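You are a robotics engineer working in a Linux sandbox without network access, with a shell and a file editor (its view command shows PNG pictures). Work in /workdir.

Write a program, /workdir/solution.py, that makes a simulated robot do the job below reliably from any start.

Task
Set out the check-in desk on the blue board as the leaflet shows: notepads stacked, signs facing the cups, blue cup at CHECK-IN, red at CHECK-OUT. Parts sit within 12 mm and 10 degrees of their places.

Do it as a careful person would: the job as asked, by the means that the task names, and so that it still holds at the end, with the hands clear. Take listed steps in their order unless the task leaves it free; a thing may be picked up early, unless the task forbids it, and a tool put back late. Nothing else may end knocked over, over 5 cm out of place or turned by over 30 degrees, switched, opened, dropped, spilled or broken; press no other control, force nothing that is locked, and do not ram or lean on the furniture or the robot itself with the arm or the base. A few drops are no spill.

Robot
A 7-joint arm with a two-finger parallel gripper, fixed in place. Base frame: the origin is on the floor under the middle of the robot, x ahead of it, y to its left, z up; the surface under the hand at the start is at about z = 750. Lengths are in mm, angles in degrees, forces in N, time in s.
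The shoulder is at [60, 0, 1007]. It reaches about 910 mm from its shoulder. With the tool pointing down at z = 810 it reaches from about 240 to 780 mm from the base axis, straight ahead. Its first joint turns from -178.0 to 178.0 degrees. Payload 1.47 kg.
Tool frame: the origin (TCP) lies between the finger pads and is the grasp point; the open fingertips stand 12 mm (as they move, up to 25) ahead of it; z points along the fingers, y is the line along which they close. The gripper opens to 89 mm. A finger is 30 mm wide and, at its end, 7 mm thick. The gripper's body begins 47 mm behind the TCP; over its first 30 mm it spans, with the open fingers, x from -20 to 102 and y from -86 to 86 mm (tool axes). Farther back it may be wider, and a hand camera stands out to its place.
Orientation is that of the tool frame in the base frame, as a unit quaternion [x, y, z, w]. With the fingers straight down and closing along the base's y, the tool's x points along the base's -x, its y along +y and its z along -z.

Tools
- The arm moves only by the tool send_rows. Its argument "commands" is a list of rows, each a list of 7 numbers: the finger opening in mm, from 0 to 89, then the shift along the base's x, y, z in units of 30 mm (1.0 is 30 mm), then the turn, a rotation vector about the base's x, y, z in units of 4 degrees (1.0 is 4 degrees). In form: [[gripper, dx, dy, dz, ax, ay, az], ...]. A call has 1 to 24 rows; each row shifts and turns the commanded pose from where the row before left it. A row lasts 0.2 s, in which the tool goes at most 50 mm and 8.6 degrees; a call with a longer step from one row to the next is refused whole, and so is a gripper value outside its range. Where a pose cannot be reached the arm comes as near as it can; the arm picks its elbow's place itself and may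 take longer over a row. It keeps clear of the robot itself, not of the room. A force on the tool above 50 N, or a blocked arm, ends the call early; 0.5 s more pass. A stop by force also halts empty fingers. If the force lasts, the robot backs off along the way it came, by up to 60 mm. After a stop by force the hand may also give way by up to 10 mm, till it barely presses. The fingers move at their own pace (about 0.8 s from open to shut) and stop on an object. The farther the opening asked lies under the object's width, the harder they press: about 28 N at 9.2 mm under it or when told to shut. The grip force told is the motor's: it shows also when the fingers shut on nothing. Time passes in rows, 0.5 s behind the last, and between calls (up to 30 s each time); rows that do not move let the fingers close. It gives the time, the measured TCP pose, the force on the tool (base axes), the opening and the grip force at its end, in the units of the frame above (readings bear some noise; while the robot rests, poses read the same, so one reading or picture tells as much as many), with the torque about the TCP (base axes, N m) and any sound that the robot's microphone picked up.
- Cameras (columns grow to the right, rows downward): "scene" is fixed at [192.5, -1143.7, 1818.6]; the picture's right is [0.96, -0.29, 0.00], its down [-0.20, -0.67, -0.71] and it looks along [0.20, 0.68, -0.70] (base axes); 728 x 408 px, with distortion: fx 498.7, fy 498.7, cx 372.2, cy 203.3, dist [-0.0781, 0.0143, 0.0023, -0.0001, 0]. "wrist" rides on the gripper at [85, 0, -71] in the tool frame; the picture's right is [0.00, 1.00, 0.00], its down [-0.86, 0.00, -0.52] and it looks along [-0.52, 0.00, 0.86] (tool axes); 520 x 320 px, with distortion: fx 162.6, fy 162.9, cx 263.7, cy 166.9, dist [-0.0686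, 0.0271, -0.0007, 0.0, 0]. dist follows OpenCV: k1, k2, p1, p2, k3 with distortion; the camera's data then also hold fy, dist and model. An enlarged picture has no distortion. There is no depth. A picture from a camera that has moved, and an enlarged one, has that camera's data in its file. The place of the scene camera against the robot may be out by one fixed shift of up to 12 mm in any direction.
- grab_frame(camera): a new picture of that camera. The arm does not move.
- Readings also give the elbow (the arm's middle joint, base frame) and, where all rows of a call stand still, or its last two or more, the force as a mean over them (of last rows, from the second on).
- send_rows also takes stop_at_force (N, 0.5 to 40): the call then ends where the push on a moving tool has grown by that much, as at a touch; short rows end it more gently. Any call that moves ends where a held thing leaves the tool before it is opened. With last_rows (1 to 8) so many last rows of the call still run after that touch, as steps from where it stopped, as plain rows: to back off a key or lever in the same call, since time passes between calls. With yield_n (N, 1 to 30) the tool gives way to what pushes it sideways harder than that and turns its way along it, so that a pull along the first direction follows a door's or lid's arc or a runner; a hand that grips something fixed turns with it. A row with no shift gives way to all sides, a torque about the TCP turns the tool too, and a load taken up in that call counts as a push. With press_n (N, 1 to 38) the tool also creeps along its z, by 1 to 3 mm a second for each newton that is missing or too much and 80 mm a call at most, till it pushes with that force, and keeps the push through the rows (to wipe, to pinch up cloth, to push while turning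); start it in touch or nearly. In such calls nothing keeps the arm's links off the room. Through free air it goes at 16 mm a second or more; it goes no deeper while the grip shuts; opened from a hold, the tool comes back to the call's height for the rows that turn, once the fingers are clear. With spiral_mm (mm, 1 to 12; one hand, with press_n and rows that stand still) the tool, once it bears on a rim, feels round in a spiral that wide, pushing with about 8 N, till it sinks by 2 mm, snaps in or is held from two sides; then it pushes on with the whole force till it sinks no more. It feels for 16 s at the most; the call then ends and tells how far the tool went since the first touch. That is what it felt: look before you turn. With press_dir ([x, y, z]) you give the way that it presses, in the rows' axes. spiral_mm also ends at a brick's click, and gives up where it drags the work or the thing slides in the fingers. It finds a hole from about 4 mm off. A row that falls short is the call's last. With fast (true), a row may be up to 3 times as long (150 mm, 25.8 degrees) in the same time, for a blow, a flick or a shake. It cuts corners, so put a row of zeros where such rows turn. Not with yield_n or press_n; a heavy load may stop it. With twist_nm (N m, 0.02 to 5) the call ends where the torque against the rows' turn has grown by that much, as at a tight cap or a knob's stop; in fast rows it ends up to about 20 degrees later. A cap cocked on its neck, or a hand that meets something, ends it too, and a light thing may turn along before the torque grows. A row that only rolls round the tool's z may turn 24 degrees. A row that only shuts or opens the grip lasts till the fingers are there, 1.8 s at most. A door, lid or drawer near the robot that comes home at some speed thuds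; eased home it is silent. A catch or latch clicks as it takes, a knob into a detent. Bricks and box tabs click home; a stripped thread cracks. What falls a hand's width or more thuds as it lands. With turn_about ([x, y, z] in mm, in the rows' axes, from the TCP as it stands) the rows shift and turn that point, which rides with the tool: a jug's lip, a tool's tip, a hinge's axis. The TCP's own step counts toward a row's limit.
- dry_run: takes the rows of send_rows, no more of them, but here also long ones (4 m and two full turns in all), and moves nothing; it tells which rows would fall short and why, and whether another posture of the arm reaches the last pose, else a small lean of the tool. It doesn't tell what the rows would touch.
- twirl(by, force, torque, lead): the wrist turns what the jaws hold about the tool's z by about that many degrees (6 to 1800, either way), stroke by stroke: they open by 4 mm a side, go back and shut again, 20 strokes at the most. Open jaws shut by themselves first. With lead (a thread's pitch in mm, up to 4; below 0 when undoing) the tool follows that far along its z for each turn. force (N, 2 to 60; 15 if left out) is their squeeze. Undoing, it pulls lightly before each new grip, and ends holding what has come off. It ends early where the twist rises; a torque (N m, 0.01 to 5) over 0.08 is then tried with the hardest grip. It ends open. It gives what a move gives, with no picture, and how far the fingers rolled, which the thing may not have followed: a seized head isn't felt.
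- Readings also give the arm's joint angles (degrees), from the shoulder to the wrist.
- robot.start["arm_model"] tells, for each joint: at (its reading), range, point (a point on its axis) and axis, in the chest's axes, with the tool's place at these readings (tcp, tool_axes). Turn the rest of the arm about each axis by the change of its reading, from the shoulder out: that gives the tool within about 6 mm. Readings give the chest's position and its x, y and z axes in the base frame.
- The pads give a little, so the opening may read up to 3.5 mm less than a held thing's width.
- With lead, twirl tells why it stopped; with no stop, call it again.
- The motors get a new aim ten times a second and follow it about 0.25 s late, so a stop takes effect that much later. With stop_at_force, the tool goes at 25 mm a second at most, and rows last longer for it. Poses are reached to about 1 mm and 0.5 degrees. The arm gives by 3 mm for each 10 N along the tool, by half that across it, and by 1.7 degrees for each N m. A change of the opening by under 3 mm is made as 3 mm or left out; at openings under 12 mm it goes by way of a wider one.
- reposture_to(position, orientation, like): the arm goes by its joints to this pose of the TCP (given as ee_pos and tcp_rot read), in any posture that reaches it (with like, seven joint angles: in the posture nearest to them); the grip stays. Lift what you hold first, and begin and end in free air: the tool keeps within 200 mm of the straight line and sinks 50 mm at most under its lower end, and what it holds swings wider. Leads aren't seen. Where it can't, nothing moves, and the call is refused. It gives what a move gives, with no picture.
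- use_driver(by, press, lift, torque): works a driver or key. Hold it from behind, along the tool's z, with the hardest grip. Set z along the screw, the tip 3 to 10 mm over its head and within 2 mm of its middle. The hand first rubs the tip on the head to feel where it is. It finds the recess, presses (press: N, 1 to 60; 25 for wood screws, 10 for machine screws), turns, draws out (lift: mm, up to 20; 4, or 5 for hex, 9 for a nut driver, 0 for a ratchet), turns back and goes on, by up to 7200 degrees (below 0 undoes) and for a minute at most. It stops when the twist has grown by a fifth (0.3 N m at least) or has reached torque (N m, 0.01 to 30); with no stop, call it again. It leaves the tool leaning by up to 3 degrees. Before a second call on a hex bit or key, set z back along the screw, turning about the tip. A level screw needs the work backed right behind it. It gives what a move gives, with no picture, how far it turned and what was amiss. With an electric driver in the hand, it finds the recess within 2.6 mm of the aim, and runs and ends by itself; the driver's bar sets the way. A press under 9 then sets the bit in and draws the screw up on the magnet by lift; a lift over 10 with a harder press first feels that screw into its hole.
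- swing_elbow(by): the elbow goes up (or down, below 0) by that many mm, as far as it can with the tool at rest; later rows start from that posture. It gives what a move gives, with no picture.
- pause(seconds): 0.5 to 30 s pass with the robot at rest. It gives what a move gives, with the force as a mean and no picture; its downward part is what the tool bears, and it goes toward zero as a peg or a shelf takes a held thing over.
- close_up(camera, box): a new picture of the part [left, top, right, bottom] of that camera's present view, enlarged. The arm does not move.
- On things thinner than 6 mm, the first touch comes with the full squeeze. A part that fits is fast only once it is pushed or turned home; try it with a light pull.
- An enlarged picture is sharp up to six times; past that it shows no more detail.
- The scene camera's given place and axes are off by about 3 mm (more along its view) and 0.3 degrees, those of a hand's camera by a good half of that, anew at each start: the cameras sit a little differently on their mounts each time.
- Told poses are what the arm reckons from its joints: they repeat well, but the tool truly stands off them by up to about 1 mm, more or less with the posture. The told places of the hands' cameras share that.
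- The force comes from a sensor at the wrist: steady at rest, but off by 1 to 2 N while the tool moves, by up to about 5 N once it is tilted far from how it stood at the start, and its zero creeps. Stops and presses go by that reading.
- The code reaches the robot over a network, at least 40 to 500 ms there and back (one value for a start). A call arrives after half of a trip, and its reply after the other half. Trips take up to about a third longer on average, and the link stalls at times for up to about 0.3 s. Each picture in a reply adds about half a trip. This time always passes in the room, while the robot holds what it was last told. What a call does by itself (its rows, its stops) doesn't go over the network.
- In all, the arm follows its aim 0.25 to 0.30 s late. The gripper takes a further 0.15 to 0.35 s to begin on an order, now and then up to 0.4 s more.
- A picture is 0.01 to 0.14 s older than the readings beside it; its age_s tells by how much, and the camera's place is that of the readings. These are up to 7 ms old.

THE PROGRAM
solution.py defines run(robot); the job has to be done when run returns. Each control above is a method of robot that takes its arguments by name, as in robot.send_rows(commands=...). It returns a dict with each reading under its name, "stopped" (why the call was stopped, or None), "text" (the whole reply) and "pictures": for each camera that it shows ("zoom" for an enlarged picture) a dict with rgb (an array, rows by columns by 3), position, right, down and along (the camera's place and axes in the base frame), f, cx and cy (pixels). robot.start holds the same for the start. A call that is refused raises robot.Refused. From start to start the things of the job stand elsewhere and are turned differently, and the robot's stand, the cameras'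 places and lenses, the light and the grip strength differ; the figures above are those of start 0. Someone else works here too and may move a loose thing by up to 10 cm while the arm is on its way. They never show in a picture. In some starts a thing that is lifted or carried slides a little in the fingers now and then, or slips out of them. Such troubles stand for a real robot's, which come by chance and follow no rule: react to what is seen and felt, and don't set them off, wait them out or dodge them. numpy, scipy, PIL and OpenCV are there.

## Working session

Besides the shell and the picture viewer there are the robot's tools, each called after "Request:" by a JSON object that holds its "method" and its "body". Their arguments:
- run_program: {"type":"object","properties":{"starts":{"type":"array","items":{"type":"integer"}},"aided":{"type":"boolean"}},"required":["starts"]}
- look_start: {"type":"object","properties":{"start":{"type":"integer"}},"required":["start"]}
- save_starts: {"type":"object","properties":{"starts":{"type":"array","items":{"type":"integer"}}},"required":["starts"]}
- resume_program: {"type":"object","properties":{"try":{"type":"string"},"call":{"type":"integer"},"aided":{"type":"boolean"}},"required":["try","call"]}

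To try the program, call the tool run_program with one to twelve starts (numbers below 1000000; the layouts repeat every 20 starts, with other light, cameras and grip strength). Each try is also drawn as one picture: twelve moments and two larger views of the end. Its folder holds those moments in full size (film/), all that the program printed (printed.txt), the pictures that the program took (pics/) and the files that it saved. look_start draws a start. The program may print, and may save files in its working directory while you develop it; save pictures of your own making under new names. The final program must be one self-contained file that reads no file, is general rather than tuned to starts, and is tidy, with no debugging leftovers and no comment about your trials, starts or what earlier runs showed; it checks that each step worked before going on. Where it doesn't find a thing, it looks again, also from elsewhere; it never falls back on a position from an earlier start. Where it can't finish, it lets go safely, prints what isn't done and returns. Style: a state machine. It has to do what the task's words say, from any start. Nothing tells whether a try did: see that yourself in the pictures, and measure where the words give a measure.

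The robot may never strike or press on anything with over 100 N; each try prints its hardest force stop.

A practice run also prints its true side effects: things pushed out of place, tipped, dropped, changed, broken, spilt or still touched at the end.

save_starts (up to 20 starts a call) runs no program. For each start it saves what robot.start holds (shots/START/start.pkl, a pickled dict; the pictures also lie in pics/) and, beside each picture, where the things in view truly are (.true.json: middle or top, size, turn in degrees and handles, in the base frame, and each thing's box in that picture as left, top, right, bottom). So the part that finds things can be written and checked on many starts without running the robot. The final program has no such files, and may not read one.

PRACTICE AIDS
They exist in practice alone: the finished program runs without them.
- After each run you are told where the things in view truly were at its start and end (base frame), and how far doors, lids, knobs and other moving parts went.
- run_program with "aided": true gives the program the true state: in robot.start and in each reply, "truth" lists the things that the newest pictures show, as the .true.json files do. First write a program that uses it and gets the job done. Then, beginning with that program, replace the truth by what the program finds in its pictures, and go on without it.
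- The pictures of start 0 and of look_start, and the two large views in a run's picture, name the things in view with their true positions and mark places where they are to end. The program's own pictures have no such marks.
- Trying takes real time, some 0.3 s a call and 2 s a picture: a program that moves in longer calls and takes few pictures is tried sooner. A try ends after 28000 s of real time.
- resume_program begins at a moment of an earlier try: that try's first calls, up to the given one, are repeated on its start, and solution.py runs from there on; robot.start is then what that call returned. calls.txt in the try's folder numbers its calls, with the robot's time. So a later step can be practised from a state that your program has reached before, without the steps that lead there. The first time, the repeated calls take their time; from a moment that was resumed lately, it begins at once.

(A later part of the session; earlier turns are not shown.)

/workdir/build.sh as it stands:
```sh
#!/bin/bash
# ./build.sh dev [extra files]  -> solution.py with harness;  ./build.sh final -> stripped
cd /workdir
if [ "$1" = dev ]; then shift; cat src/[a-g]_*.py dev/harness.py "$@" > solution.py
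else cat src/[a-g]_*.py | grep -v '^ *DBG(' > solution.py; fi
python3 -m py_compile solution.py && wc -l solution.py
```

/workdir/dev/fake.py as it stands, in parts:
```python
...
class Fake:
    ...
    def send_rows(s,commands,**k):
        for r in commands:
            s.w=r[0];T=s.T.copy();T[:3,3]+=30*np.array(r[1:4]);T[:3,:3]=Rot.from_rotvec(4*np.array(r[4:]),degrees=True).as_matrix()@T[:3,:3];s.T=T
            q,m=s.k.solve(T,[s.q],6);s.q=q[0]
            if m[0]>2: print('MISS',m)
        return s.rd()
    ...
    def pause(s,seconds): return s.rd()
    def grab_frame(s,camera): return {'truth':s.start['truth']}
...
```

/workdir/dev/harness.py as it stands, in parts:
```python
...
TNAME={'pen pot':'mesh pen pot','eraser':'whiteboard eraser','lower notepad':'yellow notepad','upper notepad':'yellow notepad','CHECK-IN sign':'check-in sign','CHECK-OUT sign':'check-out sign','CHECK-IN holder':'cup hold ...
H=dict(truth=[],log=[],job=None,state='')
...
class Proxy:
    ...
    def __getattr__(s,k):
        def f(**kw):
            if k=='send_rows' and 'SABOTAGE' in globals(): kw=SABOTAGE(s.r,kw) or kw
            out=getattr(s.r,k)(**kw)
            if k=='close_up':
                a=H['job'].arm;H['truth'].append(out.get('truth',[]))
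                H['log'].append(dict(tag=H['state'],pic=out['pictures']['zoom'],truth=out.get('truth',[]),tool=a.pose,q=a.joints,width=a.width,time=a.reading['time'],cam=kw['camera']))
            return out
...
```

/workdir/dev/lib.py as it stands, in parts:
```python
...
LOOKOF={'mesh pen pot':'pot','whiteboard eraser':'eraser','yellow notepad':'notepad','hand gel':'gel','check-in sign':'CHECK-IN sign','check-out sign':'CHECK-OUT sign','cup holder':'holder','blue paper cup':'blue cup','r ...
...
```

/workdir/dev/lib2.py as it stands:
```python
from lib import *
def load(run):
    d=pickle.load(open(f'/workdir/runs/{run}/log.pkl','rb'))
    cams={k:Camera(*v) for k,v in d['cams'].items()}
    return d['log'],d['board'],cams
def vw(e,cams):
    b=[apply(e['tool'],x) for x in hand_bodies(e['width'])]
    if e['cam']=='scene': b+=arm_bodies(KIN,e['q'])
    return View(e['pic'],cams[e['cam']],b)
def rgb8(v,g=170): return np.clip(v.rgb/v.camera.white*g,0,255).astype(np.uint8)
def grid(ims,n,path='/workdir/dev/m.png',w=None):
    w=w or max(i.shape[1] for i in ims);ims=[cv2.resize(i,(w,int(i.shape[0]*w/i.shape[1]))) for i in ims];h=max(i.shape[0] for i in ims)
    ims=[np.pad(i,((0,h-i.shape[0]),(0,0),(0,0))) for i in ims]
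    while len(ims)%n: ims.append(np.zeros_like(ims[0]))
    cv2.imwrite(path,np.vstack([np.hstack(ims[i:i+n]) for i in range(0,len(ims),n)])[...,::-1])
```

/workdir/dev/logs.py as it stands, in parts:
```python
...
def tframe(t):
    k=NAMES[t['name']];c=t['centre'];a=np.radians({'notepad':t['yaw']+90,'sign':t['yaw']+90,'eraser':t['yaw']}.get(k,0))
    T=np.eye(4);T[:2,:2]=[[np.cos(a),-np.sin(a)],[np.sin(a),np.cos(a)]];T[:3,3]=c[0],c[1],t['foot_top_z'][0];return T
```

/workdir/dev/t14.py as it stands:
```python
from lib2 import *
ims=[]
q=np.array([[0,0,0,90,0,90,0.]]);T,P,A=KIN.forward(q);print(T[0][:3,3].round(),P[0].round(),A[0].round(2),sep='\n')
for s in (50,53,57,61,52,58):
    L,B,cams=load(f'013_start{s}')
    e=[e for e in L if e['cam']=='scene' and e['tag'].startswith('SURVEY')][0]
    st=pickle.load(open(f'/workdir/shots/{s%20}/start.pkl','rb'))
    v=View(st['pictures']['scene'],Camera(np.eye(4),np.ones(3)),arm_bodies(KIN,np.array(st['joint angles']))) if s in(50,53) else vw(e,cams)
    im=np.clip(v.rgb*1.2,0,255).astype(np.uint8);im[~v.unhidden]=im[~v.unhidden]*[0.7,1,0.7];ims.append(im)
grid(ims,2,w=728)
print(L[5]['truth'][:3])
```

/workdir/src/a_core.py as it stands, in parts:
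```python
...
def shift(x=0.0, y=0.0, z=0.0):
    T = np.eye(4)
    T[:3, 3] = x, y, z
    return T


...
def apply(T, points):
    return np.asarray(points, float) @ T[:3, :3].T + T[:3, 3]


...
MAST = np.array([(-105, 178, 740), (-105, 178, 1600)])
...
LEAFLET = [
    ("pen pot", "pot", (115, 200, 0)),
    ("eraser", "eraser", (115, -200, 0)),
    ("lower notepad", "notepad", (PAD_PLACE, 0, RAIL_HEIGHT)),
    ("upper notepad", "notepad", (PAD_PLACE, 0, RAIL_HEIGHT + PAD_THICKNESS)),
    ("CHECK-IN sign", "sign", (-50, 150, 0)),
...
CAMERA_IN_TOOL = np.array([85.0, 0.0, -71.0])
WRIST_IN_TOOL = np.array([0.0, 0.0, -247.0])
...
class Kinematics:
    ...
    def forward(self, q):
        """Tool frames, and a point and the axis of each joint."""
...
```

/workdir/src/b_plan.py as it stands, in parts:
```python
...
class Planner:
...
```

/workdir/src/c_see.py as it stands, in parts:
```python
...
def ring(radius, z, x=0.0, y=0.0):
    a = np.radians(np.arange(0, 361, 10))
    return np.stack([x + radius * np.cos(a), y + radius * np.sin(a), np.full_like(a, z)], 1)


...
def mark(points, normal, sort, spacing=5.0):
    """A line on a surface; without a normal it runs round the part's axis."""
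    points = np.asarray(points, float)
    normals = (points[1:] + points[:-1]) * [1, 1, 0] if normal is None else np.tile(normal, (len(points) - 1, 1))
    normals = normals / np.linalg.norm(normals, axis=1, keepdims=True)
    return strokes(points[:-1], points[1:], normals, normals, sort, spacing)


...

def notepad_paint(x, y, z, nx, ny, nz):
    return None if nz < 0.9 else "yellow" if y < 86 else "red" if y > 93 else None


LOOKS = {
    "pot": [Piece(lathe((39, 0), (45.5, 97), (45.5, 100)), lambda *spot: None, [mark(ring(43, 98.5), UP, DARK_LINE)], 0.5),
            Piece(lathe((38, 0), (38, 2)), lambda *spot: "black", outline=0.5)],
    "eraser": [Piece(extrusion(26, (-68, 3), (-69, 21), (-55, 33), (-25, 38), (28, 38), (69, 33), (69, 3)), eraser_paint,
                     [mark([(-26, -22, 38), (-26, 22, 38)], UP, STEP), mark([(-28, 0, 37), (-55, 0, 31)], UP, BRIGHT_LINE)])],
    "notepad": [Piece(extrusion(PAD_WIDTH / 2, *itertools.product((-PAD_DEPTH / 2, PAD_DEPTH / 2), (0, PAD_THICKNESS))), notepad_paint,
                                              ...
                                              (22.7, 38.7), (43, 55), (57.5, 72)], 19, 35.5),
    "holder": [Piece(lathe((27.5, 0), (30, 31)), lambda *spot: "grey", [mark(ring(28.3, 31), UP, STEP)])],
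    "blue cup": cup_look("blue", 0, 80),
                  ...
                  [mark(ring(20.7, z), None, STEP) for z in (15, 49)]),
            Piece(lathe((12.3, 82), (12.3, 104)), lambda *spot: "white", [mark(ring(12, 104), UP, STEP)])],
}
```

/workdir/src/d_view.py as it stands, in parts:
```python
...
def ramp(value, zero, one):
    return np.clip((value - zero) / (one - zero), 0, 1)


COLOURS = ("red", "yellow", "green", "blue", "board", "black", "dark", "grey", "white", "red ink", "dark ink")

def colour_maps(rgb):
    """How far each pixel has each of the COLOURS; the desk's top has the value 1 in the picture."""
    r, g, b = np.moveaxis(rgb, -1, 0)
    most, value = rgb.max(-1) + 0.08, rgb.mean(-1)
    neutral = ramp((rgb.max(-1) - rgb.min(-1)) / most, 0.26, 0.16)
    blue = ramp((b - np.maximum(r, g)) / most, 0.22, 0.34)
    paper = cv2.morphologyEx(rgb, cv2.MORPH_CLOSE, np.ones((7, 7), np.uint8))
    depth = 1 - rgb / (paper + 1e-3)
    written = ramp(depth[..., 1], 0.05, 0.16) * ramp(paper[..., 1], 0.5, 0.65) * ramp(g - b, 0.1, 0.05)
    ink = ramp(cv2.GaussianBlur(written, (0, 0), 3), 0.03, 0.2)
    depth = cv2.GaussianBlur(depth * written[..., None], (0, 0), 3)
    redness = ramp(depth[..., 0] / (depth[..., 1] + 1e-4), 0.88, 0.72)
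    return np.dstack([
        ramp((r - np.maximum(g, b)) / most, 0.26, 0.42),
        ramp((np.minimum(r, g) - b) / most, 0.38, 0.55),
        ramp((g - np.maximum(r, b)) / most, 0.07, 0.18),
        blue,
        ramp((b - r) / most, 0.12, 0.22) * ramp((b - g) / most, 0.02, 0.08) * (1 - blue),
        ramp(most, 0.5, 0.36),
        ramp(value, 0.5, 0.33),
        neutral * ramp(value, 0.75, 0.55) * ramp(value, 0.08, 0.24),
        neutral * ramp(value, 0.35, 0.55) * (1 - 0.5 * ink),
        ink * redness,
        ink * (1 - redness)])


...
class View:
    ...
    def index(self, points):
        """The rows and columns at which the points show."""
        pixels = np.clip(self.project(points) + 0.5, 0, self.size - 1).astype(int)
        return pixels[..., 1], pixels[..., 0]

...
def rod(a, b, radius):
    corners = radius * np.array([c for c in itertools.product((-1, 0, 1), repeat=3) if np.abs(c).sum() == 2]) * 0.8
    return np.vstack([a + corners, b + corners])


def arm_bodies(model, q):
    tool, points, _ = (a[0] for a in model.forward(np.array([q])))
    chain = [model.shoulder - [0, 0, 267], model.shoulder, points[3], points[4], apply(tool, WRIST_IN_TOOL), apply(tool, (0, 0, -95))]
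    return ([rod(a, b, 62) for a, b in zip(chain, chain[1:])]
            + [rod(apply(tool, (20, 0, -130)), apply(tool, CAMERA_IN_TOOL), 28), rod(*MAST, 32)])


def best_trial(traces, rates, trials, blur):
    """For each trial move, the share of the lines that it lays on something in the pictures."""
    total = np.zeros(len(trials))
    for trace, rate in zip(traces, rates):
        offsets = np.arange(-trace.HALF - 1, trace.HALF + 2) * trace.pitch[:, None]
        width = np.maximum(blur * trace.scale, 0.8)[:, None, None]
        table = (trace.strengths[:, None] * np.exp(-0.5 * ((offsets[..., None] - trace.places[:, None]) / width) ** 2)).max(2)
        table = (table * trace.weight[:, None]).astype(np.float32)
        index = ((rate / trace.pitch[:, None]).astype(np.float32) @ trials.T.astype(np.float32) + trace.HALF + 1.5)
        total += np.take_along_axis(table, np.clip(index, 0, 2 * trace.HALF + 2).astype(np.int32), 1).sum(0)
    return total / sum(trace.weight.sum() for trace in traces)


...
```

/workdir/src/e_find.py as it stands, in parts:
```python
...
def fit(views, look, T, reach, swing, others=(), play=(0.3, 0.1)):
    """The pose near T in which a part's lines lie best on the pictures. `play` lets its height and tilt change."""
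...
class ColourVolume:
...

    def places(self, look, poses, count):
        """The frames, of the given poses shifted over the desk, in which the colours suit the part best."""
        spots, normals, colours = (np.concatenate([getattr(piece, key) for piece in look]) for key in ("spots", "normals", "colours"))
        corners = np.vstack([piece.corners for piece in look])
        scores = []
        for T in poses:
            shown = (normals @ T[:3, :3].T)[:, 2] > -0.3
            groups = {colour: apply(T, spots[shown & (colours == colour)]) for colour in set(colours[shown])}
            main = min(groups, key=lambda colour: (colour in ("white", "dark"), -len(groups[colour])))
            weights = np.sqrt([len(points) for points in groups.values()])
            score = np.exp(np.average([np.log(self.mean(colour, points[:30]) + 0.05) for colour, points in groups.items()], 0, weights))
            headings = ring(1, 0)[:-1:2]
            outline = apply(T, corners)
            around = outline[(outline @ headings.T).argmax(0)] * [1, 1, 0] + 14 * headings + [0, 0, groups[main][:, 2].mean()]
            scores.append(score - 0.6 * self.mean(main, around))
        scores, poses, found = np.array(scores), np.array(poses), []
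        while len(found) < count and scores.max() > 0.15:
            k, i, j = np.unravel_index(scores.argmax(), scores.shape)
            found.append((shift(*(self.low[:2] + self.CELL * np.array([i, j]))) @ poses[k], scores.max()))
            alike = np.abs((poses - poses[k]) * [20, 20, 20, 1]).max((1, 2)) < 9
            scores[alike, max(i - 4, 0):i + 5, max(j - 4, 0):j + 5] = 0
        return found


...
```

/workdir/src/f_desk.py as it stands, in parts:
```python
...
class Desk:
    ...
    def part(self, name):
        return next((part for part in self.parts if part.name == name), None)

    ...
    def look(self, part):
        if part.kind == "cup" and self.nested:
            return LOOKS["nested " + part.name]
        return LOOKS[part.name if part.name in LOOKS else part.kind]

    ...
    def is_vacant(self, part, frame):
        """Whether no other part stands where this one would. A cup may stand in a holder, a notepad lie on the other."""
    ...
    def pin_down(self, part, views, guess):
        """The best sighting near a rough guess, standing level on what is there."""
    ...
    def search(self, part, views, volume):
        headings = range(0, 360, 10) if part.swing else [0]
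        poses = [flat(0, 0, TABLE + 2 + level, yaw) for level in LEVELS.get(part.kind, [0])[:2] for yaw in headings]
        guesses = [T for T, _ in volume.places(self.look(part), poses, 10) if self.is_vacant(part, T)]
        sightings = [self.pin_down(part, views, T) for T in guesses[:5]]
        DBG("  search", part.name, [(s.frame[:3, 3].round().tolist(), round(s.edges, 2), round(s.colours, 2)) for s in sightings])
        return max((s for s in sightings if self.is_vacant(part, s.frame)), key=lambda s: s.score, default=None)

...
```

View /workdir/dev/m.png

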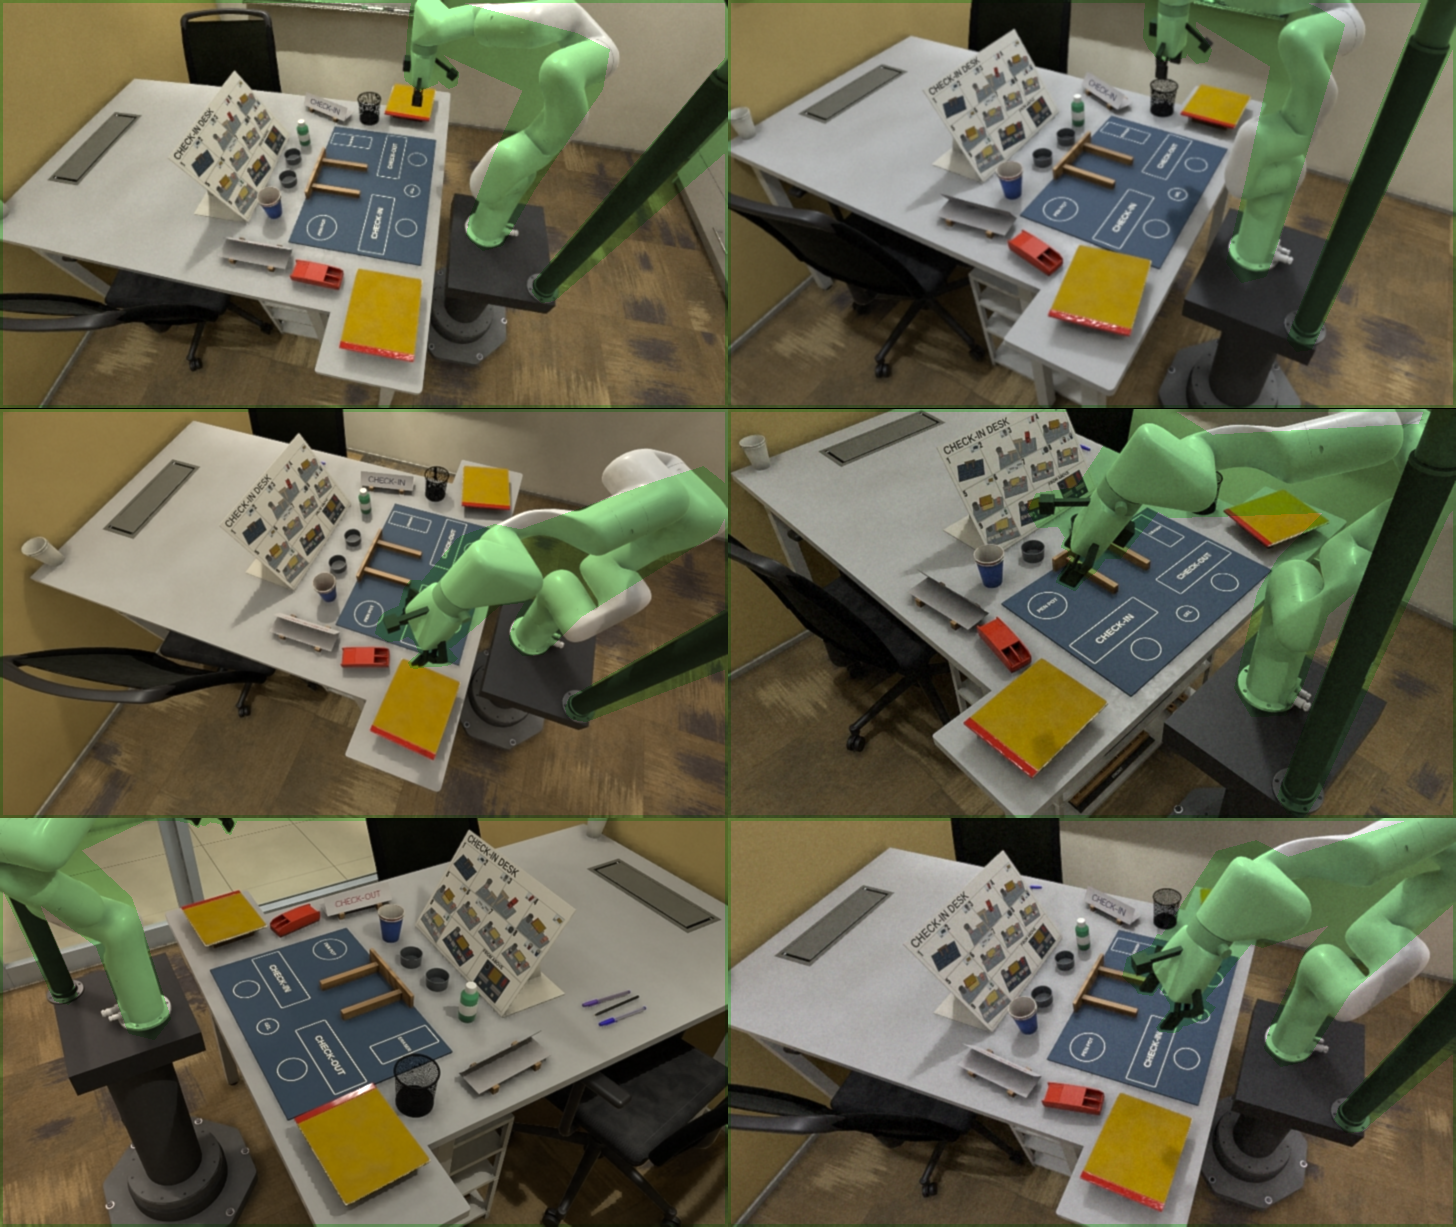

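```bash
cd /workdir; python3 - <<'EOF'
import re
p='src/d_view.py';s=open(p).read()
old=s[s.index('def arm_bodies'):s.index('def best_trial')]
new='''def arm_bodies(model, q):
    """The arm's links, the camera's bracket and the mast as convex bodies."""
    tool, points, axes = (a[0] for a in model.forward(np.array([q])))

    def knuckle(point, axis, half_width):
        return rod(point - half_width * axis, point + half_width * axis, 62)

    chain = [knuckle(model.shoulder - [0, 0, 267], axes[0], 0), knuckle(model.shoulder, axes[0], 0),
             knuckle(model.shoulder, axes[1], 75), knuckle(points[3], axes[3], 65),
             knuckle(points[4] - 290 * axes[4], axes[3], 50), knuckle(points[4], axes[5], 40),
             knuckle(apply(tool, WRIST_IN_TOOL), axes[6], 0), knuckle(apply(tool, (0, 0, -95)), axes[6], 0)]
    return ([np.vstack(pair) for pair in zip(chain, chain[1:])]
            + [rod(apply(tool, (20, 0, -130)), apply(tool, CAMERA_IN_TOOL), 28), rod(*MAST, 32)])


'''
s=s.replace(old,new)
s=s.replace('"dark", "grey", "white"','"dark", "grey", "dull", "white"')
s=s.replace('''        neutral * ramp(value, 0.75, 0.55) * ramp(value, 0.08, 0.24),
''','''        neutral * ramp(value, 0.75, 0.55) * ramp(value, 0.08, 0.24),
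        neutral * ramp(value, 0.75, 0.55),
''')
open(p,'w').write(s)
p='src/c_see.py';s=open(p).read()
s=s.replace('''lambda *spot: "grey", [mark(ring(28.3''','''holder_paint, [mark(ring(28.3''')
s=s.replace('''def notepad_paint''','''def holder_paint(x, y, z, nx, ny, nz):
    return "dull" if nz > 0.9 else "grey"


def notepad_paint''')
s=s.replace('''lambda *spot: "white", [mark(ring(12, 104)''','''lambda x, y, z, *normal: "white" if z < 104 else None,
                  [mark(ring(12, 104)''')
open(p,'w').write(s)
EOF
cd dev; python3 t14.py >/dev/null; cat > t15.py <<'EOF'
# close looks: true and displaced scores
from lib2 import *
import collections
TN={'pen pot':'mesh pen pot','eraser':'whiteboard eraser','lower notepad':'yellow notepad','upper notepad':'yellow notepad','CHECK-IN sign':'check-in sign','CHECK-OUT sign':'check-out sign','CHECK-IN holder':'cup holder','CHECK-OUT holder':'cup holder','blue cup':'blue paper cup','red cup':'red paper cup','hand gel':'hand gel'}
rng=np.random.default_rng(0);R=[]
for s in sys.argv[1:]:
    L,B,cams=load(f'013_start{s}');seen=set()
    for i in range(len(L)-1):
        e=L[i];st=e['tag'].split()[0];name=e['tag'][len(st)+1:]
        if st not in('APPROACH','TAKE','VERIFY') or e['cam']!='wrist' or e['tag'] in seen: continue
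        seen.add(e['tag']);views=[vw(x,cams) for x in L[i:i+2]]
        tr=[t for x in L[i:i+2] for t in x['truth'] if t['name']==TN[name]]
        if not tr: continue
        t=min(tr,key=lambda t:np.linalg.norm(np.array(t['centre'])-e['tool'][:3,3]));G=tframe(t)
        k=LOOKOF[TN[name]]
        if 'cup' in k and not(k=='red cup' and st=='VERIFY'): k='nested '+k
        sw=7 if k in('eraser','notepad') or 'sign' in k else 0
        f=fit(views,LOOKS[k],G,10,sw);R.append((k,st,s,0,f.edges,f.colours,np.linalg.norm((f.frame-G)[:3,3]),0))
        if st!='VERIFY':
          for _ in range(3):
            a=rng.uniform(0,6.3);d=rng.uniform(22,100);T=shift(d*np.cos(a),d*np.sin(a))@G
            f=fit(views,LOOKS[k],T,10,sw);R.append((k,st,s,d,f.edges,f.colours,np.linalg.norm((f.frame-G)[:3,3]),np.linalg.norm((f.frame-T)[:3,3])))
pickle.dump(R,open(f'/tmp/t15_{sys.argv[1]}.pkl','wb'))
EOF
(OMP_NUM_THREADS=1 python3 t15.py 50 51 52 53 54 55 & OMP_NUM_THREADS=1 python3 t15.py 56 57 58 59 60 61; wait); cat > t15b.py <<'EOF'
import pickle,glob,numpy as np
R=[r for f in glob.glob('/tmp/t15_*.pkl') for r in pickle.load(open(f,'rb'))]
for k in sorted({r[0] for r in R}):
  for st in('APPROACH','TAKE','VERIFY'):
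    T=sorted([r for r in R if r[:2]==(k,st) and r[3]==0],key=lambda r:r[4]*r[5]);F=sorted([r for r in R if r[:2]==(k,st) and r[3] and r[6]>8 and r[7]<(15 if st=='APPROACH' else 5)],key=lambda r:-r[4]*r[5])
    if T: print(f'{k:16}{st:9}','true',' '.join(f'{r[4]*r[5]:.2f}({r[4]:.2f}|{r[2]})' for r in T[:3]),f'maxerr {max(r[6] for r in T):.1f}',' false',' '.join(f'{r[4]*r[5]:.2f}({r[4]:.2f},d{r[3]:.0f})' for r in F[:3]))
EOF
python3 t15b.py
```

```text
CHECK-IN sign   APPROACH  true 0.42(0.48|53) 0.44(0.53|59) 0.52(0.57|60) maxerr 1.7  false 0.27(0.34,d23) 0.26(0.31,d40) 0.25(0.30,d27)
CHECK-IN sign   TAKE      true 0.44(0.50|53) 0.45(0.61|57) 0.48(0.66|56) maxerr 1.8  false 0.07(0.19,d32)
CHECK-IN sign   VERIFY    true 0.55(0.67|61) 0.57(0.70|54) 0.58(0.70|50) maxerr 4.0  false 
CHECK-OUT sign  APPROACH  true 0.37(0.41|50) 0.38(0.43|58) 0.48(0.53|61) maxerr 2.3  false 0.39(0.44,d29) 0.31(0.38,d29) 0.29(0.38,d67)
CHECK-OUT sign  TAKE      true 0.32(0.41|58) 0.33(0.39|50) 0.39(0.50|57) maxerr 2.3  false 0.25(0.37,d94) 0.13(0.23,d30) 0.06(0.17,d72)
CHECK-OUT sign  VERIFY    true 0.58(0.60|51) 0.59(0.65|60) 0.59(0.66|57) maxerr 2.2  false 
eraser          APPROACH  true 0.56(0.58|58) 0.58(0.60|50) 0.61(0.63|61) maxerr 1.6  false 0.37(0.43,d31) 0.34(0.41,d24) 0.27(0.41,d24)
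eraser          TAKE      true 0.50(0.54|58) 0.52(0.56|50) 0.56(0.61|56) maxerr 3.8  false 0.13(0.29,d37) 0.07(0.18,d81) 0.04(0.22,d72)
eraser          VERIFY    true 0.60(0.61|60) 0.60(0.62|57) 0.61(0.63|52) maxerr 1.9  false 
gel             APPROACH  true 0.42(0.51|60) 0.43(0.51|59) 0.45(0.53|58) maxerr 1.9  false 0.13(0.22,d32) 0.11(0.19,d36) 0.07(0.25,d23)
gel             TAKE      true 0.33(0.48|55) 0.33(0.47|61) 0.33(0.45|51) maxerr 3.1  false 0.07(0.25,d50) 0.04(0.16,d47) 0.04(0.23,d44)
gel             VERIFY    true 0.44(0.52|51) 0.46(0.55|55) 0.48(0.55|61) maxerr 1.2  false 
holder          APPROACH  true 0.53(0.69|55) 0.57(0.68|55) 0.57(0.66|58) maxerr 1.9  false 0.22(0.31,d41) 0.21(0.35,d75) 0.14(0.20,d26)
holder          TAKE      true 0.51(0.61|52) 0.54(0.67|57) 0.54(0.72|55) maxerr 1.6  false 0.11(0.29,d61) 0.02(0.16,d97) 0.02(0.13,d79)
holder          VERIFY    true 0.57(0.66|51) 0.58(0.71|55) 0.59(0.65|58) maxerr 1.4  false 
nested blue cup APPROACH  true 0.50(0.68|57) 0.52(0.61|58) 0.63(0.68|52) maxerr 2.0  false 0.16(0.20,d28) 0.16(0.18,d23) 0.07(0.15,d34)
nested blue cup TAKE      true 0.51(0.73|57) 0.54(0.66|58) 0.56(0.73|55) maxerr 1.5  false 0.03(0.12,d42) 0.00(0.13,d95)
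nested blue cup VERIFY    true 0.49(0.71|53) 0.50(0.72|52) 0.51(0.70|60) maxerr 1.6  false 
nested red cup  APPROACH  true 0.49(0.72|53) 0.50(0.69|59) 0.50(0.72|52) maxerr 1.4  false 0.19(0.26,d23) 0.18(0.25,d23) 0.13(0.23,d24)
nested red cup  TAKE      true 0.45(0.64|52) 0.45(0.63|50) 0.45(0.66|53) maxerr 1.7  false 0.09(0.18,d27)
notepad         APPROACH  true 0.59(0.67|52) 0.66(0.74|51) 0.67(0.69|57) maxerr 3.2  false 0.43(0.49,d35) 0.42(0.53,d40) 0.31(0.40,d28)
notepad         TAKE      true 0.63(0.73|52) 0.67(0.74|51) 0.69(0.71|58) maxerr 3.7  false 0.17(0.32,d48) 0.14(0.29,d46) 0.05(0.15,d80)
notepad         VERIFY    true 0.62(0.77|55) 0.63(0.66|50) 0.65(0.73|57) maxerr 2.1  false 
pot             APPROACH  true 0.58(0.58|60) 0.59(0.59|57) 0.61(0.61|56) maxerr 2.7  false 0.26(0.35,d22) 0.19(0.25,d23) 0.19(0.28,d29)
pot             TAKE      true 0.55(0.55|50) 0.56(0.56|55) 0.57(0.57|60) maxerr 2.3  false 0.20(0.28,d22) 0.05(0.33,d77) 0.04(0.24,d84)
pot             VERIFY    true 0.55(0.56|51) 0.56(0.56|56) 0.57(0.57|59) maxerr 2.0  false 
red cup         VERIFY    true 0.47(0.64|54) 0.48(0.66|61) 0.49(0.65|51) maxerr 1.3  false 
```

View /workdir/dev/m.png

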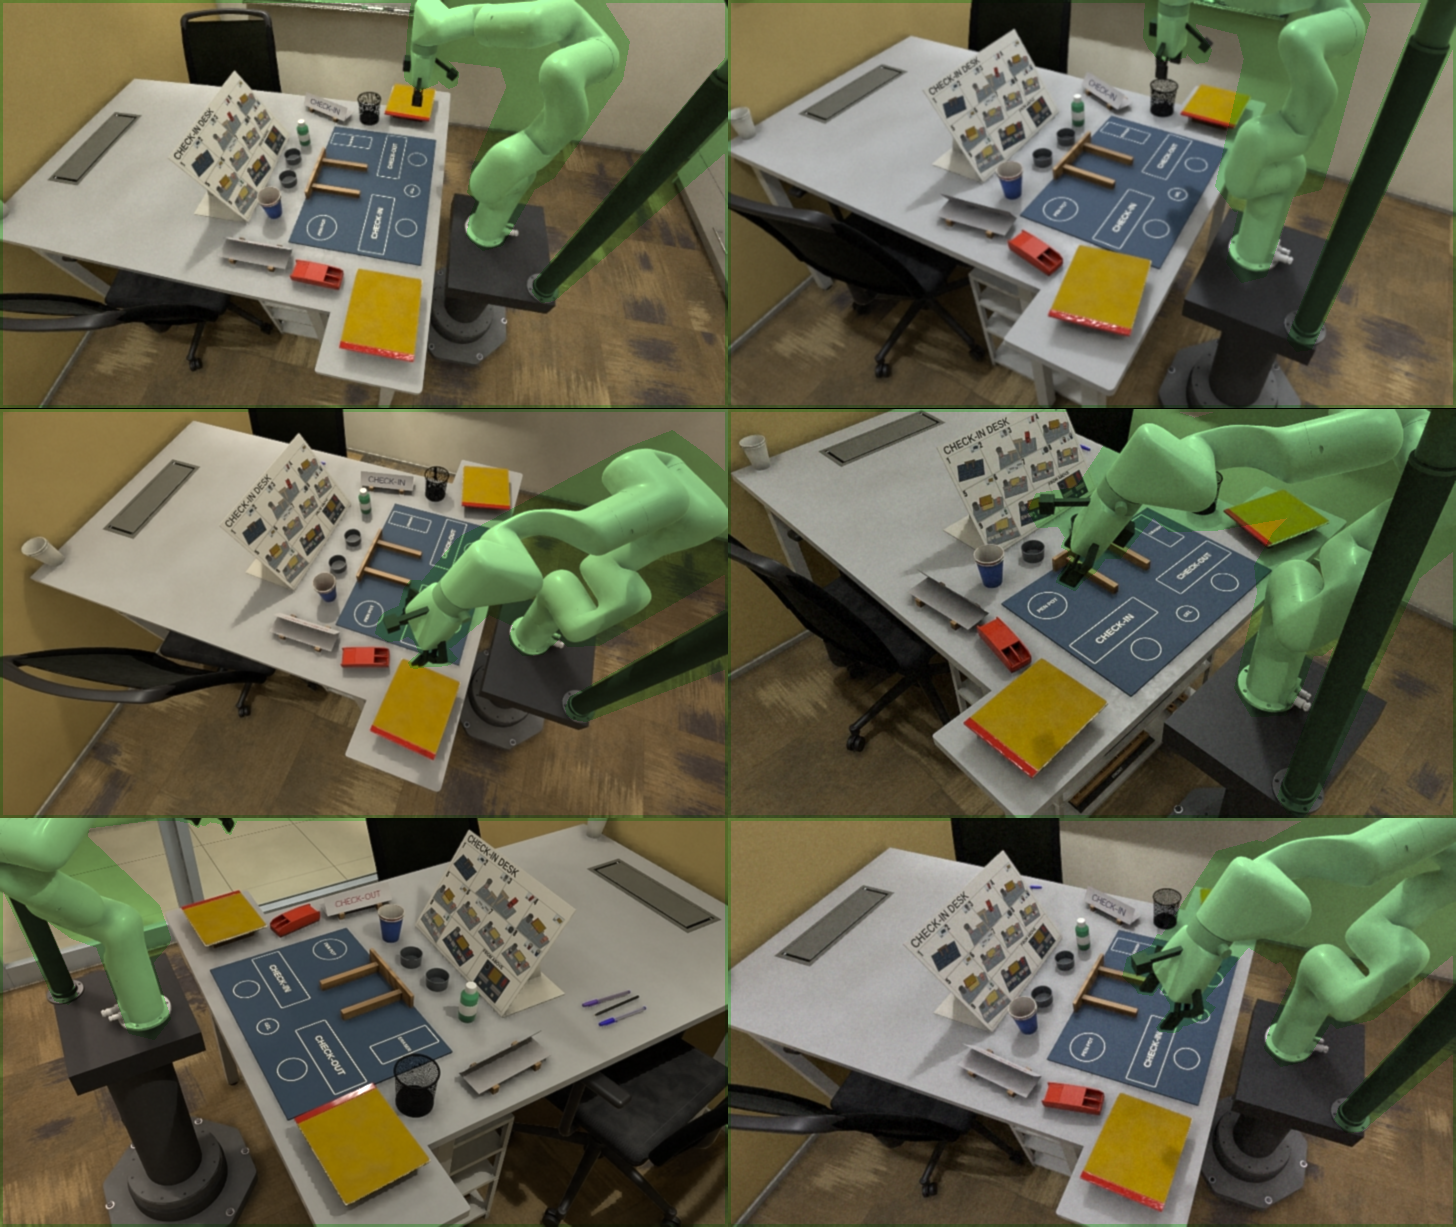

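```bash
cd /workdir; python3 - <<'EOF'
p='src/e_find.py';s=open(p).read()
s=s.replace('''    def places(self, look, poses, count):
        """The frames, of the given poses shifted over the desk, in which the colours suit the part best."""''','''    def places(self, look, poses):
        """The frames, of the given poses shifted over the desk, in which the colours suit the part; the best first."""''')
s=s.replace('''        scores, poses, found = np.array(scores), np.array(poses), []
        while len(found) < count and scores.max() > 0.15:''','''        scores, poses = np.array(scores), np.array(poses)
        while scores.max() > 0.15:''')
s=s.replace('''            found.append((shift(*(self.low[:2] + self.CELL * np.array([i, j]))) @ poses[k], scores.max()))
''','''            yield shift(*(self.low[:2] + self.CELL * np.array([i, j]))) @ poses[k]
''')
s=s.replace('''max(j - 4, 0):j + 5] = 0
        return found
''','''max(j - 4, 0):j + 5] = 0
''')
open(p,'w').write(s)
p='src/f_desk.py';s=open(p).read()
s=s.replace('''        guesses = [T for T, _ in volume.places(self.look(part), poses, 10) if self.is_vacant(part, T)]
        sightings = [self.pin_down(part, views, T) for T in guesses[:5]]''','''        guesses = (T for T in itertools.islice(volume.places(self.look(part), poses), 200) if self.is_vacant(part, T))
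        sightings = [self.pin_down(part, views, T) for T in itertools.islice(guesses, 5)]''')
open(p,'w').write(s)
p='dev/harness.py';s=open(p).read()
s=s.replace('''            if k=='send_rows' and 'SABOTAGE' in globals(): kw=SABOTAGE(s.r,kw) or kw
            out=getattr(s.r,k)(**kw)''','''            out=(k=='send_rows' and 'SABOTAGE' in globals() and SABOTAGE(s.r,kw)) or getattr(s.r,k)(**kw)''')
open(p,'w').write(s)
EOF
cat > dev/drop.py <<'EOF'

# ---- practice only: let parts go during their first carry ----
DROP=dict(done=set(),left=None)
def PREPARE(job):
    rng=DROP['rng']=np.random.default_rng(int(job.robot.start['pictures']['scene']['rgb'].sum())%100000)
    DROP['names']=CHOOSE_DROPS(rng)
def SABOTAGE(robot,kw):
    job=H['job'];part=job.part
    if not H['state'].startswith('CARRY') or part.name in DROP['done'] or part.name not in DROP['names']: return None
    rows=kw['commands']
    if DROP['left'] is None:
        if len(rows)<6 or max(abs(r[1])+abs(r[2]) for r in rows)<0.01: return None
        DROP['left']=int(DROP['rng'].uniform(0,1)*H['waylen'])
    if DROP['left']>=len(rows)-1 and len(rows)==24: DROP['left']=max(DROP['left']-24,0);return None
    k=min(DROP['left'],len(rows)-2);DROP['left']=None;DROP['done'].add(part.name)
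    w=min(89,job.arm.width+(14 if part.kind!='notepad' else 40))
    k=min(k,19);rows=[r if i<k else [w]+r[1:] for i,r in enumerate(rows[:k+3])]
    out=robot.send_rows(commands=rows+[[w,0,0,0,0,0,0]]*2)
    if part.kind in('notepad','sign'):
        a=Rotation.from_quat(out['tcp_rot']).as_matrix()[:,2]*-0.7
        out=robot.send_rows(commands=[[w,*a.tolist(),0,0,0]]*2)
    robot.pause(seconds=2)
    tr=[t for c in('wrist','scene') for t in robot.grab_frame(camera=c).get('truth',[]) if t['name']==TNAME[part.name] or(part.name=='blue cup' and t['name']=='red paper cup')]
    out=dict(robot.send_rows(commands=[[job.arm.opening,0,0,0,0,0,0]]*4))
    print('DROPPED',part.name,out['ee_pos'],{str((t['name'][:3],t['centre'],t['tilt'],t['foot_top_z'])) for t in tr if np.linalg.norm(np.subtract(t['centre'],out['ee_pos'])[:2])<300})
    out['stopped']='let go on purpose';return out
_lc=Planner.lowest_carry
def _lc2(*a):
    w=_lc(*a);H['waylen']=len(w) if w else 0;return w
Planner.lowest_carry=_lc2
EOF
cat > dev/drop_all.py <<'EOF'
def CHOOSE_DROPS(rng): return [n for n,k,_ in LEAFLET if k!='notepad']
EOF
./build.sh dev dev/drop.py dev/drop_all.py
```

```text
1768 solution.py
```

Request:
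{"method": "run_program", "body": {"starts": [62,63,64,65,66,67,68,69], "aided": true}}

```text
start 62: the program ran to its end; ended at 2221 s after 1173 calls; force stops 0; side effects: none; picture: runs/014_start62/film.png
truly, at the start (base frame, mm): mesh pen pot middle [521.0, -404.0, 800.0], turned -85.0 degrees; whiteboard eraser middle [536.0, 337.0, 769.0], turned 5.0 degrees; yellow notepad middle [330.0, 390.0, 792.0], turned -88.0 degrees; yellow notepad middle [328.0, -465.0, 792.0], turned -85.0 degrees; hand gel middle [705.0, -239.0, 802.0], turned -97.0 degrees; check-in sign middle [731.0, -405.0, 770.0], turned 162.0 degrees; check-out sign middle [745.0, 287.0, 770.0], turned 11.0 degrees; cup holder middle [702.0, 11.0, 765.0], turned -79.0 degrees; blue paper cup middle [715.0, 164.0, 790.0], turned -93.0 degrees; cup holder middle [715.0, -94.0, 765.0], turned -82.0 degrees; red paper cup middle [715.0, 164.0, 798.0], turned -93.0 degrees; desk board middle [445.0, -50.0, 773.0], turned -90.0 degrees
truly, at the end (base frame, mm): mesh pen pot middle [562.0, 148.0, 806.0], turned -30.0 degrees; whiteboard eraser middle [560.0, -251.0, 775.0], turned 0.0 degrees; yellow notepad middle [542.0, -47.0, 788.0], turned -90.0 degrees; hand gel middle [522.0, -132.0, 844.0], turned -113.0 degrees; check-in sign middle [388.0, 99.0, 756.0], turned -90.0 degrees; check-out sign middle [660.0, 241.0, 781.0], turned 1.0 degrees; cup holder middle [404.0, 37.0, 786.0], turned -78.0 degrees; blue paper cup middle [715.0, 164.0, 790.0], turned -94.0 degrees; red paper cup middle [394.0, -171.0, 784.0], turned -85.0 degrees; check-in sign face middle [370.0, 98.0, 780.0], turned to 0.4 degrees (shut -55.0, open 60.0); notepad rest middle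 [330.0, 390.0, 770.0], turned -88.0 degrees; check-out sign face middle [659.0, 272.0, 790.0], turned to 6.0 degrees (shut -55.0, open 60.0); left notepad cover middle [542.0, -48.0, 791.0], turned to -0.0 degrees (shut 0.0, open 182.0); desk board middle [445.0, -50.0, 773.0], turned -90.0 degrees
truly, parts that move: left notepad cover turns from 0 (shut) to 182 (open) degrees: -0 at the start, -0 to -0 on the way, -0 at the end; right notepad cover turns from 0 (shut) to 182 (open) degrees: -0 at the start, -0 to -0 on the way, -0 at the end; check-in sign face turns from -55 (shut) to 60 (open) degrees: -0.9 at the start, -0.9 to 4.8 on the way, 0.4 at the end; check-out sign face turns from -55 (shut) to 60 (open) degrees: -0.9 at the start, -0.9 to 11 on the way, 6 at the end

start 63: the program ran to its end; ended at 1606 s after 1236 calls; force stops 0; side effects: none; picture: runs/014_start63/film.png
truly, at the start (base frame, mm): mesh pen pot middle [509.0, -385.0, 800.0], turned -88.0 degrees; whiteboard eraser middle [521.0, 324.0, 769.0], turned -7.0 degrees; yellow notepad middle [336.0, 363.0, 792.0], turned -85.0 degrees; yellow notepad middle [324.0, -467.0, 792.0], turned -97.0 degrees; hand gel middle [727.0, -230.0, 802.0], turned -75.0 degrees; check-in sign middle [696.0, -404.0, 770.0], turned 162.0 degrees; check-out sign middle [733.0, 300.0, 770.0], turned -5.0 degrees; cup holder middle [699.0, 29.0, 765.0], turned -83.0 degrees; blue paper cup middle [712.0, 171.0, 790.0], turned -68.0 degrees; cup holder middle [710.0, -125.0, 765.0], turned -103.0 degrees; red paper cup middle [712.0, 171.0, 798.0], turned -68.0 degrees; left notepad cover middle [336.0, 363.0, 795.0], turned to -0.0 degrees (shut 0.0, open 182.0)
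truly, at the end (base frame, mm): mesh pen pot middle [561.0, 149.0, 806.0], turned -31.0 degrees; whiteboard eraser middle [560.0, -251.0, 775.0], turned 2.0 degrees; yellow notepad middle [532.0, -89.0, 795.0], turned -101.0 degrees; yellow notepad middle [532.0, -70.0, 789.0], turned -102.0 degrees; hand gel middle [308.0, -49.0, 808.0], turned -15.0 degrees; check-in sign middle [400.0, 91.0, 787.0], turned -86.0 degrees; check-out sign middle [395.0, -203.0, 756.0], turned -90.0 degrees; cup holder middle [492.0, -206.0, 785.0], turned -166.0 degrees; blue paper cup middle [712.0, 171.0, 790.0], turned -68.0 degrees; cup holder middle [388.0, 73.0, 771.0], turned -13.0 degrees; red paper cup middle [712.0, 171.0, 798.0], turned -68.0 degrees; check-in sign face middle [383.0, 90.0, 810.0], turned to -1.1 degrees (shut -55.0, open 60.0); notepad rest middle [336.0, 363.0, 770.0], turned -85.0 degrees; desk board middle [445.0, -50.0, 773.0], turned -90.0 degrees
truly, parts that move: left notepad cover turns from 0 (shut) to 182 (open) degrees: -0 at the start, -0 to -0 on the way, -0 at the end; right notepad cover turns from 0 (shut) to 182 (open) degrees: -0 at the start, -0 to -0 on the way, -0 at the end; check-in sign face turns from -55 (shut) to 60 (open) degrees: -0.9 at the start, -12.2 to 22.9 on the way, -1.1 at the end; check-out sign face turns from -55 (shut) to 60 (open) degrees: -0.9 at the start, -9.3 to 5.6 on the way, -1.3 at the end

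start 64: the simulator could not run this start; take another

start 65: the program ran to its end; ended at 1659 s after 1175 calls; force stops 0; side effects: none; picture: runs/014_start65/film.png
truly, at the start (base frame, mm): mesh pen pot middle [528.0, -432.0, 800.0], turned -90.0 degrees; whiteboard eraser middle [517.0, 266.0, 769.0], turned 28.0 degrees; yellow notepad middle [336.0, 346.0, 792.0], turned -92.0 degrees; yellow notepad middle [343.0, -504.0, 792.0], turned -96.0 degrees; hand gel middle [714.0, -275.0, 802.0], turned -108.0 degrees; check-in sign middle [710.0, -453.0, 770.0], turned 161.0 degrees; check-out sign middle [742.0, 240.0, 770.0], turned -5.0 degrees; cup holder middle [703.0, -52.0, 765.0], turned -83.0 degrees; blue paper cup middle [737.0, 113.0, 790.0], turned -78.0 degrees; cup holder middle [734.0, -156.0, 765.0], turned -69.0 degrees; red paper cup middle [737.0, 113.0, 798.0], turned -78.0 degrees; desk board middle [445.0, -100.0, 773.0], turned -90.0 degrees
truly, at the end (base frame, mm): mesh pen pot middle [155.0, -245.0, 42.0], turned -53.0 degrees; whiteboard eraser middle [523.0, 239.0, 769.0], turned 28.0 degrees; yellow notepad middle [542.0, -100.0, 788.0], turned -90.0 degrees; yellow notepad middle [542.0, -101.0, 782.0], turned -90.0 degrees; hand gel middle [306.0, -100.0, 808.0], turned -107.0 degrees; check-in sign middle [395.0, 50.0, 756.0], turned -90.0 degrees; check-out sign middle [392.0, -252.0, 756.0], turned -88.0 degrees; cup holder middle [305.0, 50.0, 771.0], turned -74.0 degrees; blue paper cup middle [305.0, 50.0, 800.0], turned -94.0 degrees; cup holder middle [305.0, -250.0, 771.0], turned -71.0 degrees; red paper cup middle [304.0, -250.0, 800.0], turned -151.0 degrees; notepad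 rest middle [336.0, 346.0, 770.0], turned -92.0 degrees; check-in sign face middle [377.0, 50.0, 779.0], turned to -0.7 degrees (shut -55.0, open 60.0)
truly, parts that move: left notepad cover turns from 0 (shut) to 182 (open) degrees: -0 at the start, -0 to -0 on the way, -0 at the end; right notepad cover turns from 0 (shut) to 182 (open) degrees: -0 at the start, -0 to -0 on the way, -0 at the end; check-out sign face turns from -55 (shut) to 60 (open) degrees: -0.9 at the start, -3.1 to 6.7 on the way, -0.4 at the end; check-in sign face turns from -55 (shut) to 60 (open) degrees: -0.9 at the start, -2.4 to 10 on the way, -0.7 at the end

start 66: the program ran to its end; ended at 1224 s after 915 calls; force stops 0; side effects: none; picture: runs/014_start66/film.png
truly, at the start (base frame, mm): mesh pen pot middle [536.0, -436.0, 800.0], turned -93.0 degrees; whiteboard eraser middle [517.0, 251.0, 769.0], turned 26.0 degrees; yellow notepad middle [325.0, 293.0, 792.0], turned -90.0 degrees; yellow notepad middle [326.0, -509.0, 792.0], turned -80.0 degrees; hand gel middle [703.0, -293.0, 802.0], turned -95.0 degrees; check-in sign middle [732.0, -449.0, 770.0], turned 172.0 degrees; check-out sign middle [727.0, 244.0, 770.0], turned 1.0 degrees; cup holder middle [715.0, -7.0, 765.0], turned -55.0 degrees; blue paper cup middle [705.0, 112.0, 790.0], turned -90.0 degrees; cup holder middle [731.0, -145.0, 765.0], turned -88.0 degrees; red paper cup middle [705.0, 112.0, 798.0], turned -90.0 degrees; desk board middle [445.0, -100.0, 773.0], turned -90.0 degrees
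truly, at the end (base frame, mm): mesh pen pot middle [558.0, 101.0, 806.0], turned -37.0 degrees; whiteboard eraser middle [562.0, -300.0, 775.0], turned 0.0 degrees; yellow notepad middle [543.0, -99.0, 788.0], turned -90.0 degrees; yellow notepad middle [543.0, -101.0, 782.0], turned -90.0 degrees; hand gel middle [378.0, -110.0, 777.0], turned -89.0 degrees; check-in sign middle [396.0, 50.0, 756.0], turned -90.0 degrees; check-out sign middle [393.0, -251.0, 756.0], turned -91.0 degrees; cup holder middle [304.0, 50.0, 771.0], turned -38.0 degrees; blue paper cup middle [435.0, -11.0, 813.0], turned -85.0 degrees; cup holder middle [305.0, -251.0, 771.0], turned -119.0 degrees; red paper cup middle [442.0, -11.0, 819.0], turned -85.0 degrees; notepad rest middle [325.0, 293.0, 770.0], turned -90.0 degrees; check-in sign face middle [377.0, 50.0, 780.0], turned to -0.1 degrees (shut -55.0, open 60.0)
truly, parts that move: left notepad cover turns from 0 (shut) to 182 (open) degrees: -0 at the start, -0 to -0 on the way, -0 at the end; right notepad cover turns from 0 (shut) to 182 (open) degrees: -0 at the start, -0 to -0 on the way, -0 at the end; check-out sign face turns from -55 (shut) to 60 (open) degrees: -0.9 at the start, -2 to 5 on the way, -0.7 at the end; check-in sign face turns from -55 (shut) to 60 (open) degrees: -0.9 at the start, -1.7 to 5.2 on the way, -0.1 at the end

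start 67: the simulator could not run this start; take another

start 68: the simulator could not run this start; take another

start 69: the program ran to its end; ended at 1713 s after 1149 calls; force stops 0; side effects: none; picture: runs/014_start69/film.png
truly, at the start (base frame, mm): mesh pen pot middle [535.0, -443.0, 800.0], turned -91.0 degrees; whiteboard eraser middle [531.0, 278.0, 769.0], turned -6.0 degrees; yellow notepad middle [335.0, 323.0, 792.0], turned -82.0 degrees; yellow notepad middle [324.0, -528.0, 792.0], turned -81.0 degrees; hand gel middle [700.0, -295.0, 802.0], turned -107.0 degrees; check-in sign middle [712.0, -463.0, 770.0], turned 161.0 degrees; check-out sign middle [738.0, 222.0, 770.0], turned 1.0 degrees; cup holder middle [713.0, -19.0, 765.0], turned -73.0 degrees; blue paper cup middle [714.0, 111.0, 790.0], turned -96.0 degrees; cup holder middle [717.0, -170.0, 765.0], turned -87.0 degrees; red paper cup middle [714.0, 111.0, 798.0], turned -96.0 degrees; desk board middle [445.0, -100.0, 773.0], turned -90.0 degrees
truly, at the end (base frame, mm): mesh pen pot middle [558.0, 100.0, 806.0], turned -47.0 degrees; whiteboard eraser middle [560.0, -301.0, 775.0], turned 0.0 degrees; yellow notepad middle [542.0, -100.0, 788.0], turned -90.0 degrees; yellow notepad middle [542.0, -102.0, 782.0], turned -90.0 degrees; hand gel middle [305.0, -100.0, 808.0], turned -167.0 degrees; check-in sign middle [534.0, -252.0, 784.0], turned -176.0 degrees; check-out sign middle [393.0, -251.0, 756.0], turned -90.0 degrees; cup holder middle [585.0, -8.0, 807.0], turned -86.0 degrees; blue paper cup middle [721.0, 27.0, 778.0], turned -106.0 degrees; cup holder middle [304.0, 50.0, 771.0], turned -20.0 degrees; red paper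 cup middle [729.0, 25.0, 779.0], turned -106.0 degrees; notepad rest middle [335.0, 323.0, 770.0], turned -82.0 degrees
truly, parts that move: left notepad cover turns from 0 (shut) to 182 (open) degrees: -0 at the start, -0 to -0 on the way, -0 at the end; right notepad cover turns from 0 (shut) to 182 (open) degrees: -0 at the start, -0 to -0 on the way, -0 at the end; check-out sign face turns from -55 (shut) to 60 (open) degrees: -0.9 at the start, -12.4 to 5.5 on the way, -0.9 at the end; check-in sign face turns from -55 (shut) to 60 (open) degrees: -0.9 at the start, -2.6 to 5 on the way, -1.5 at the end
```

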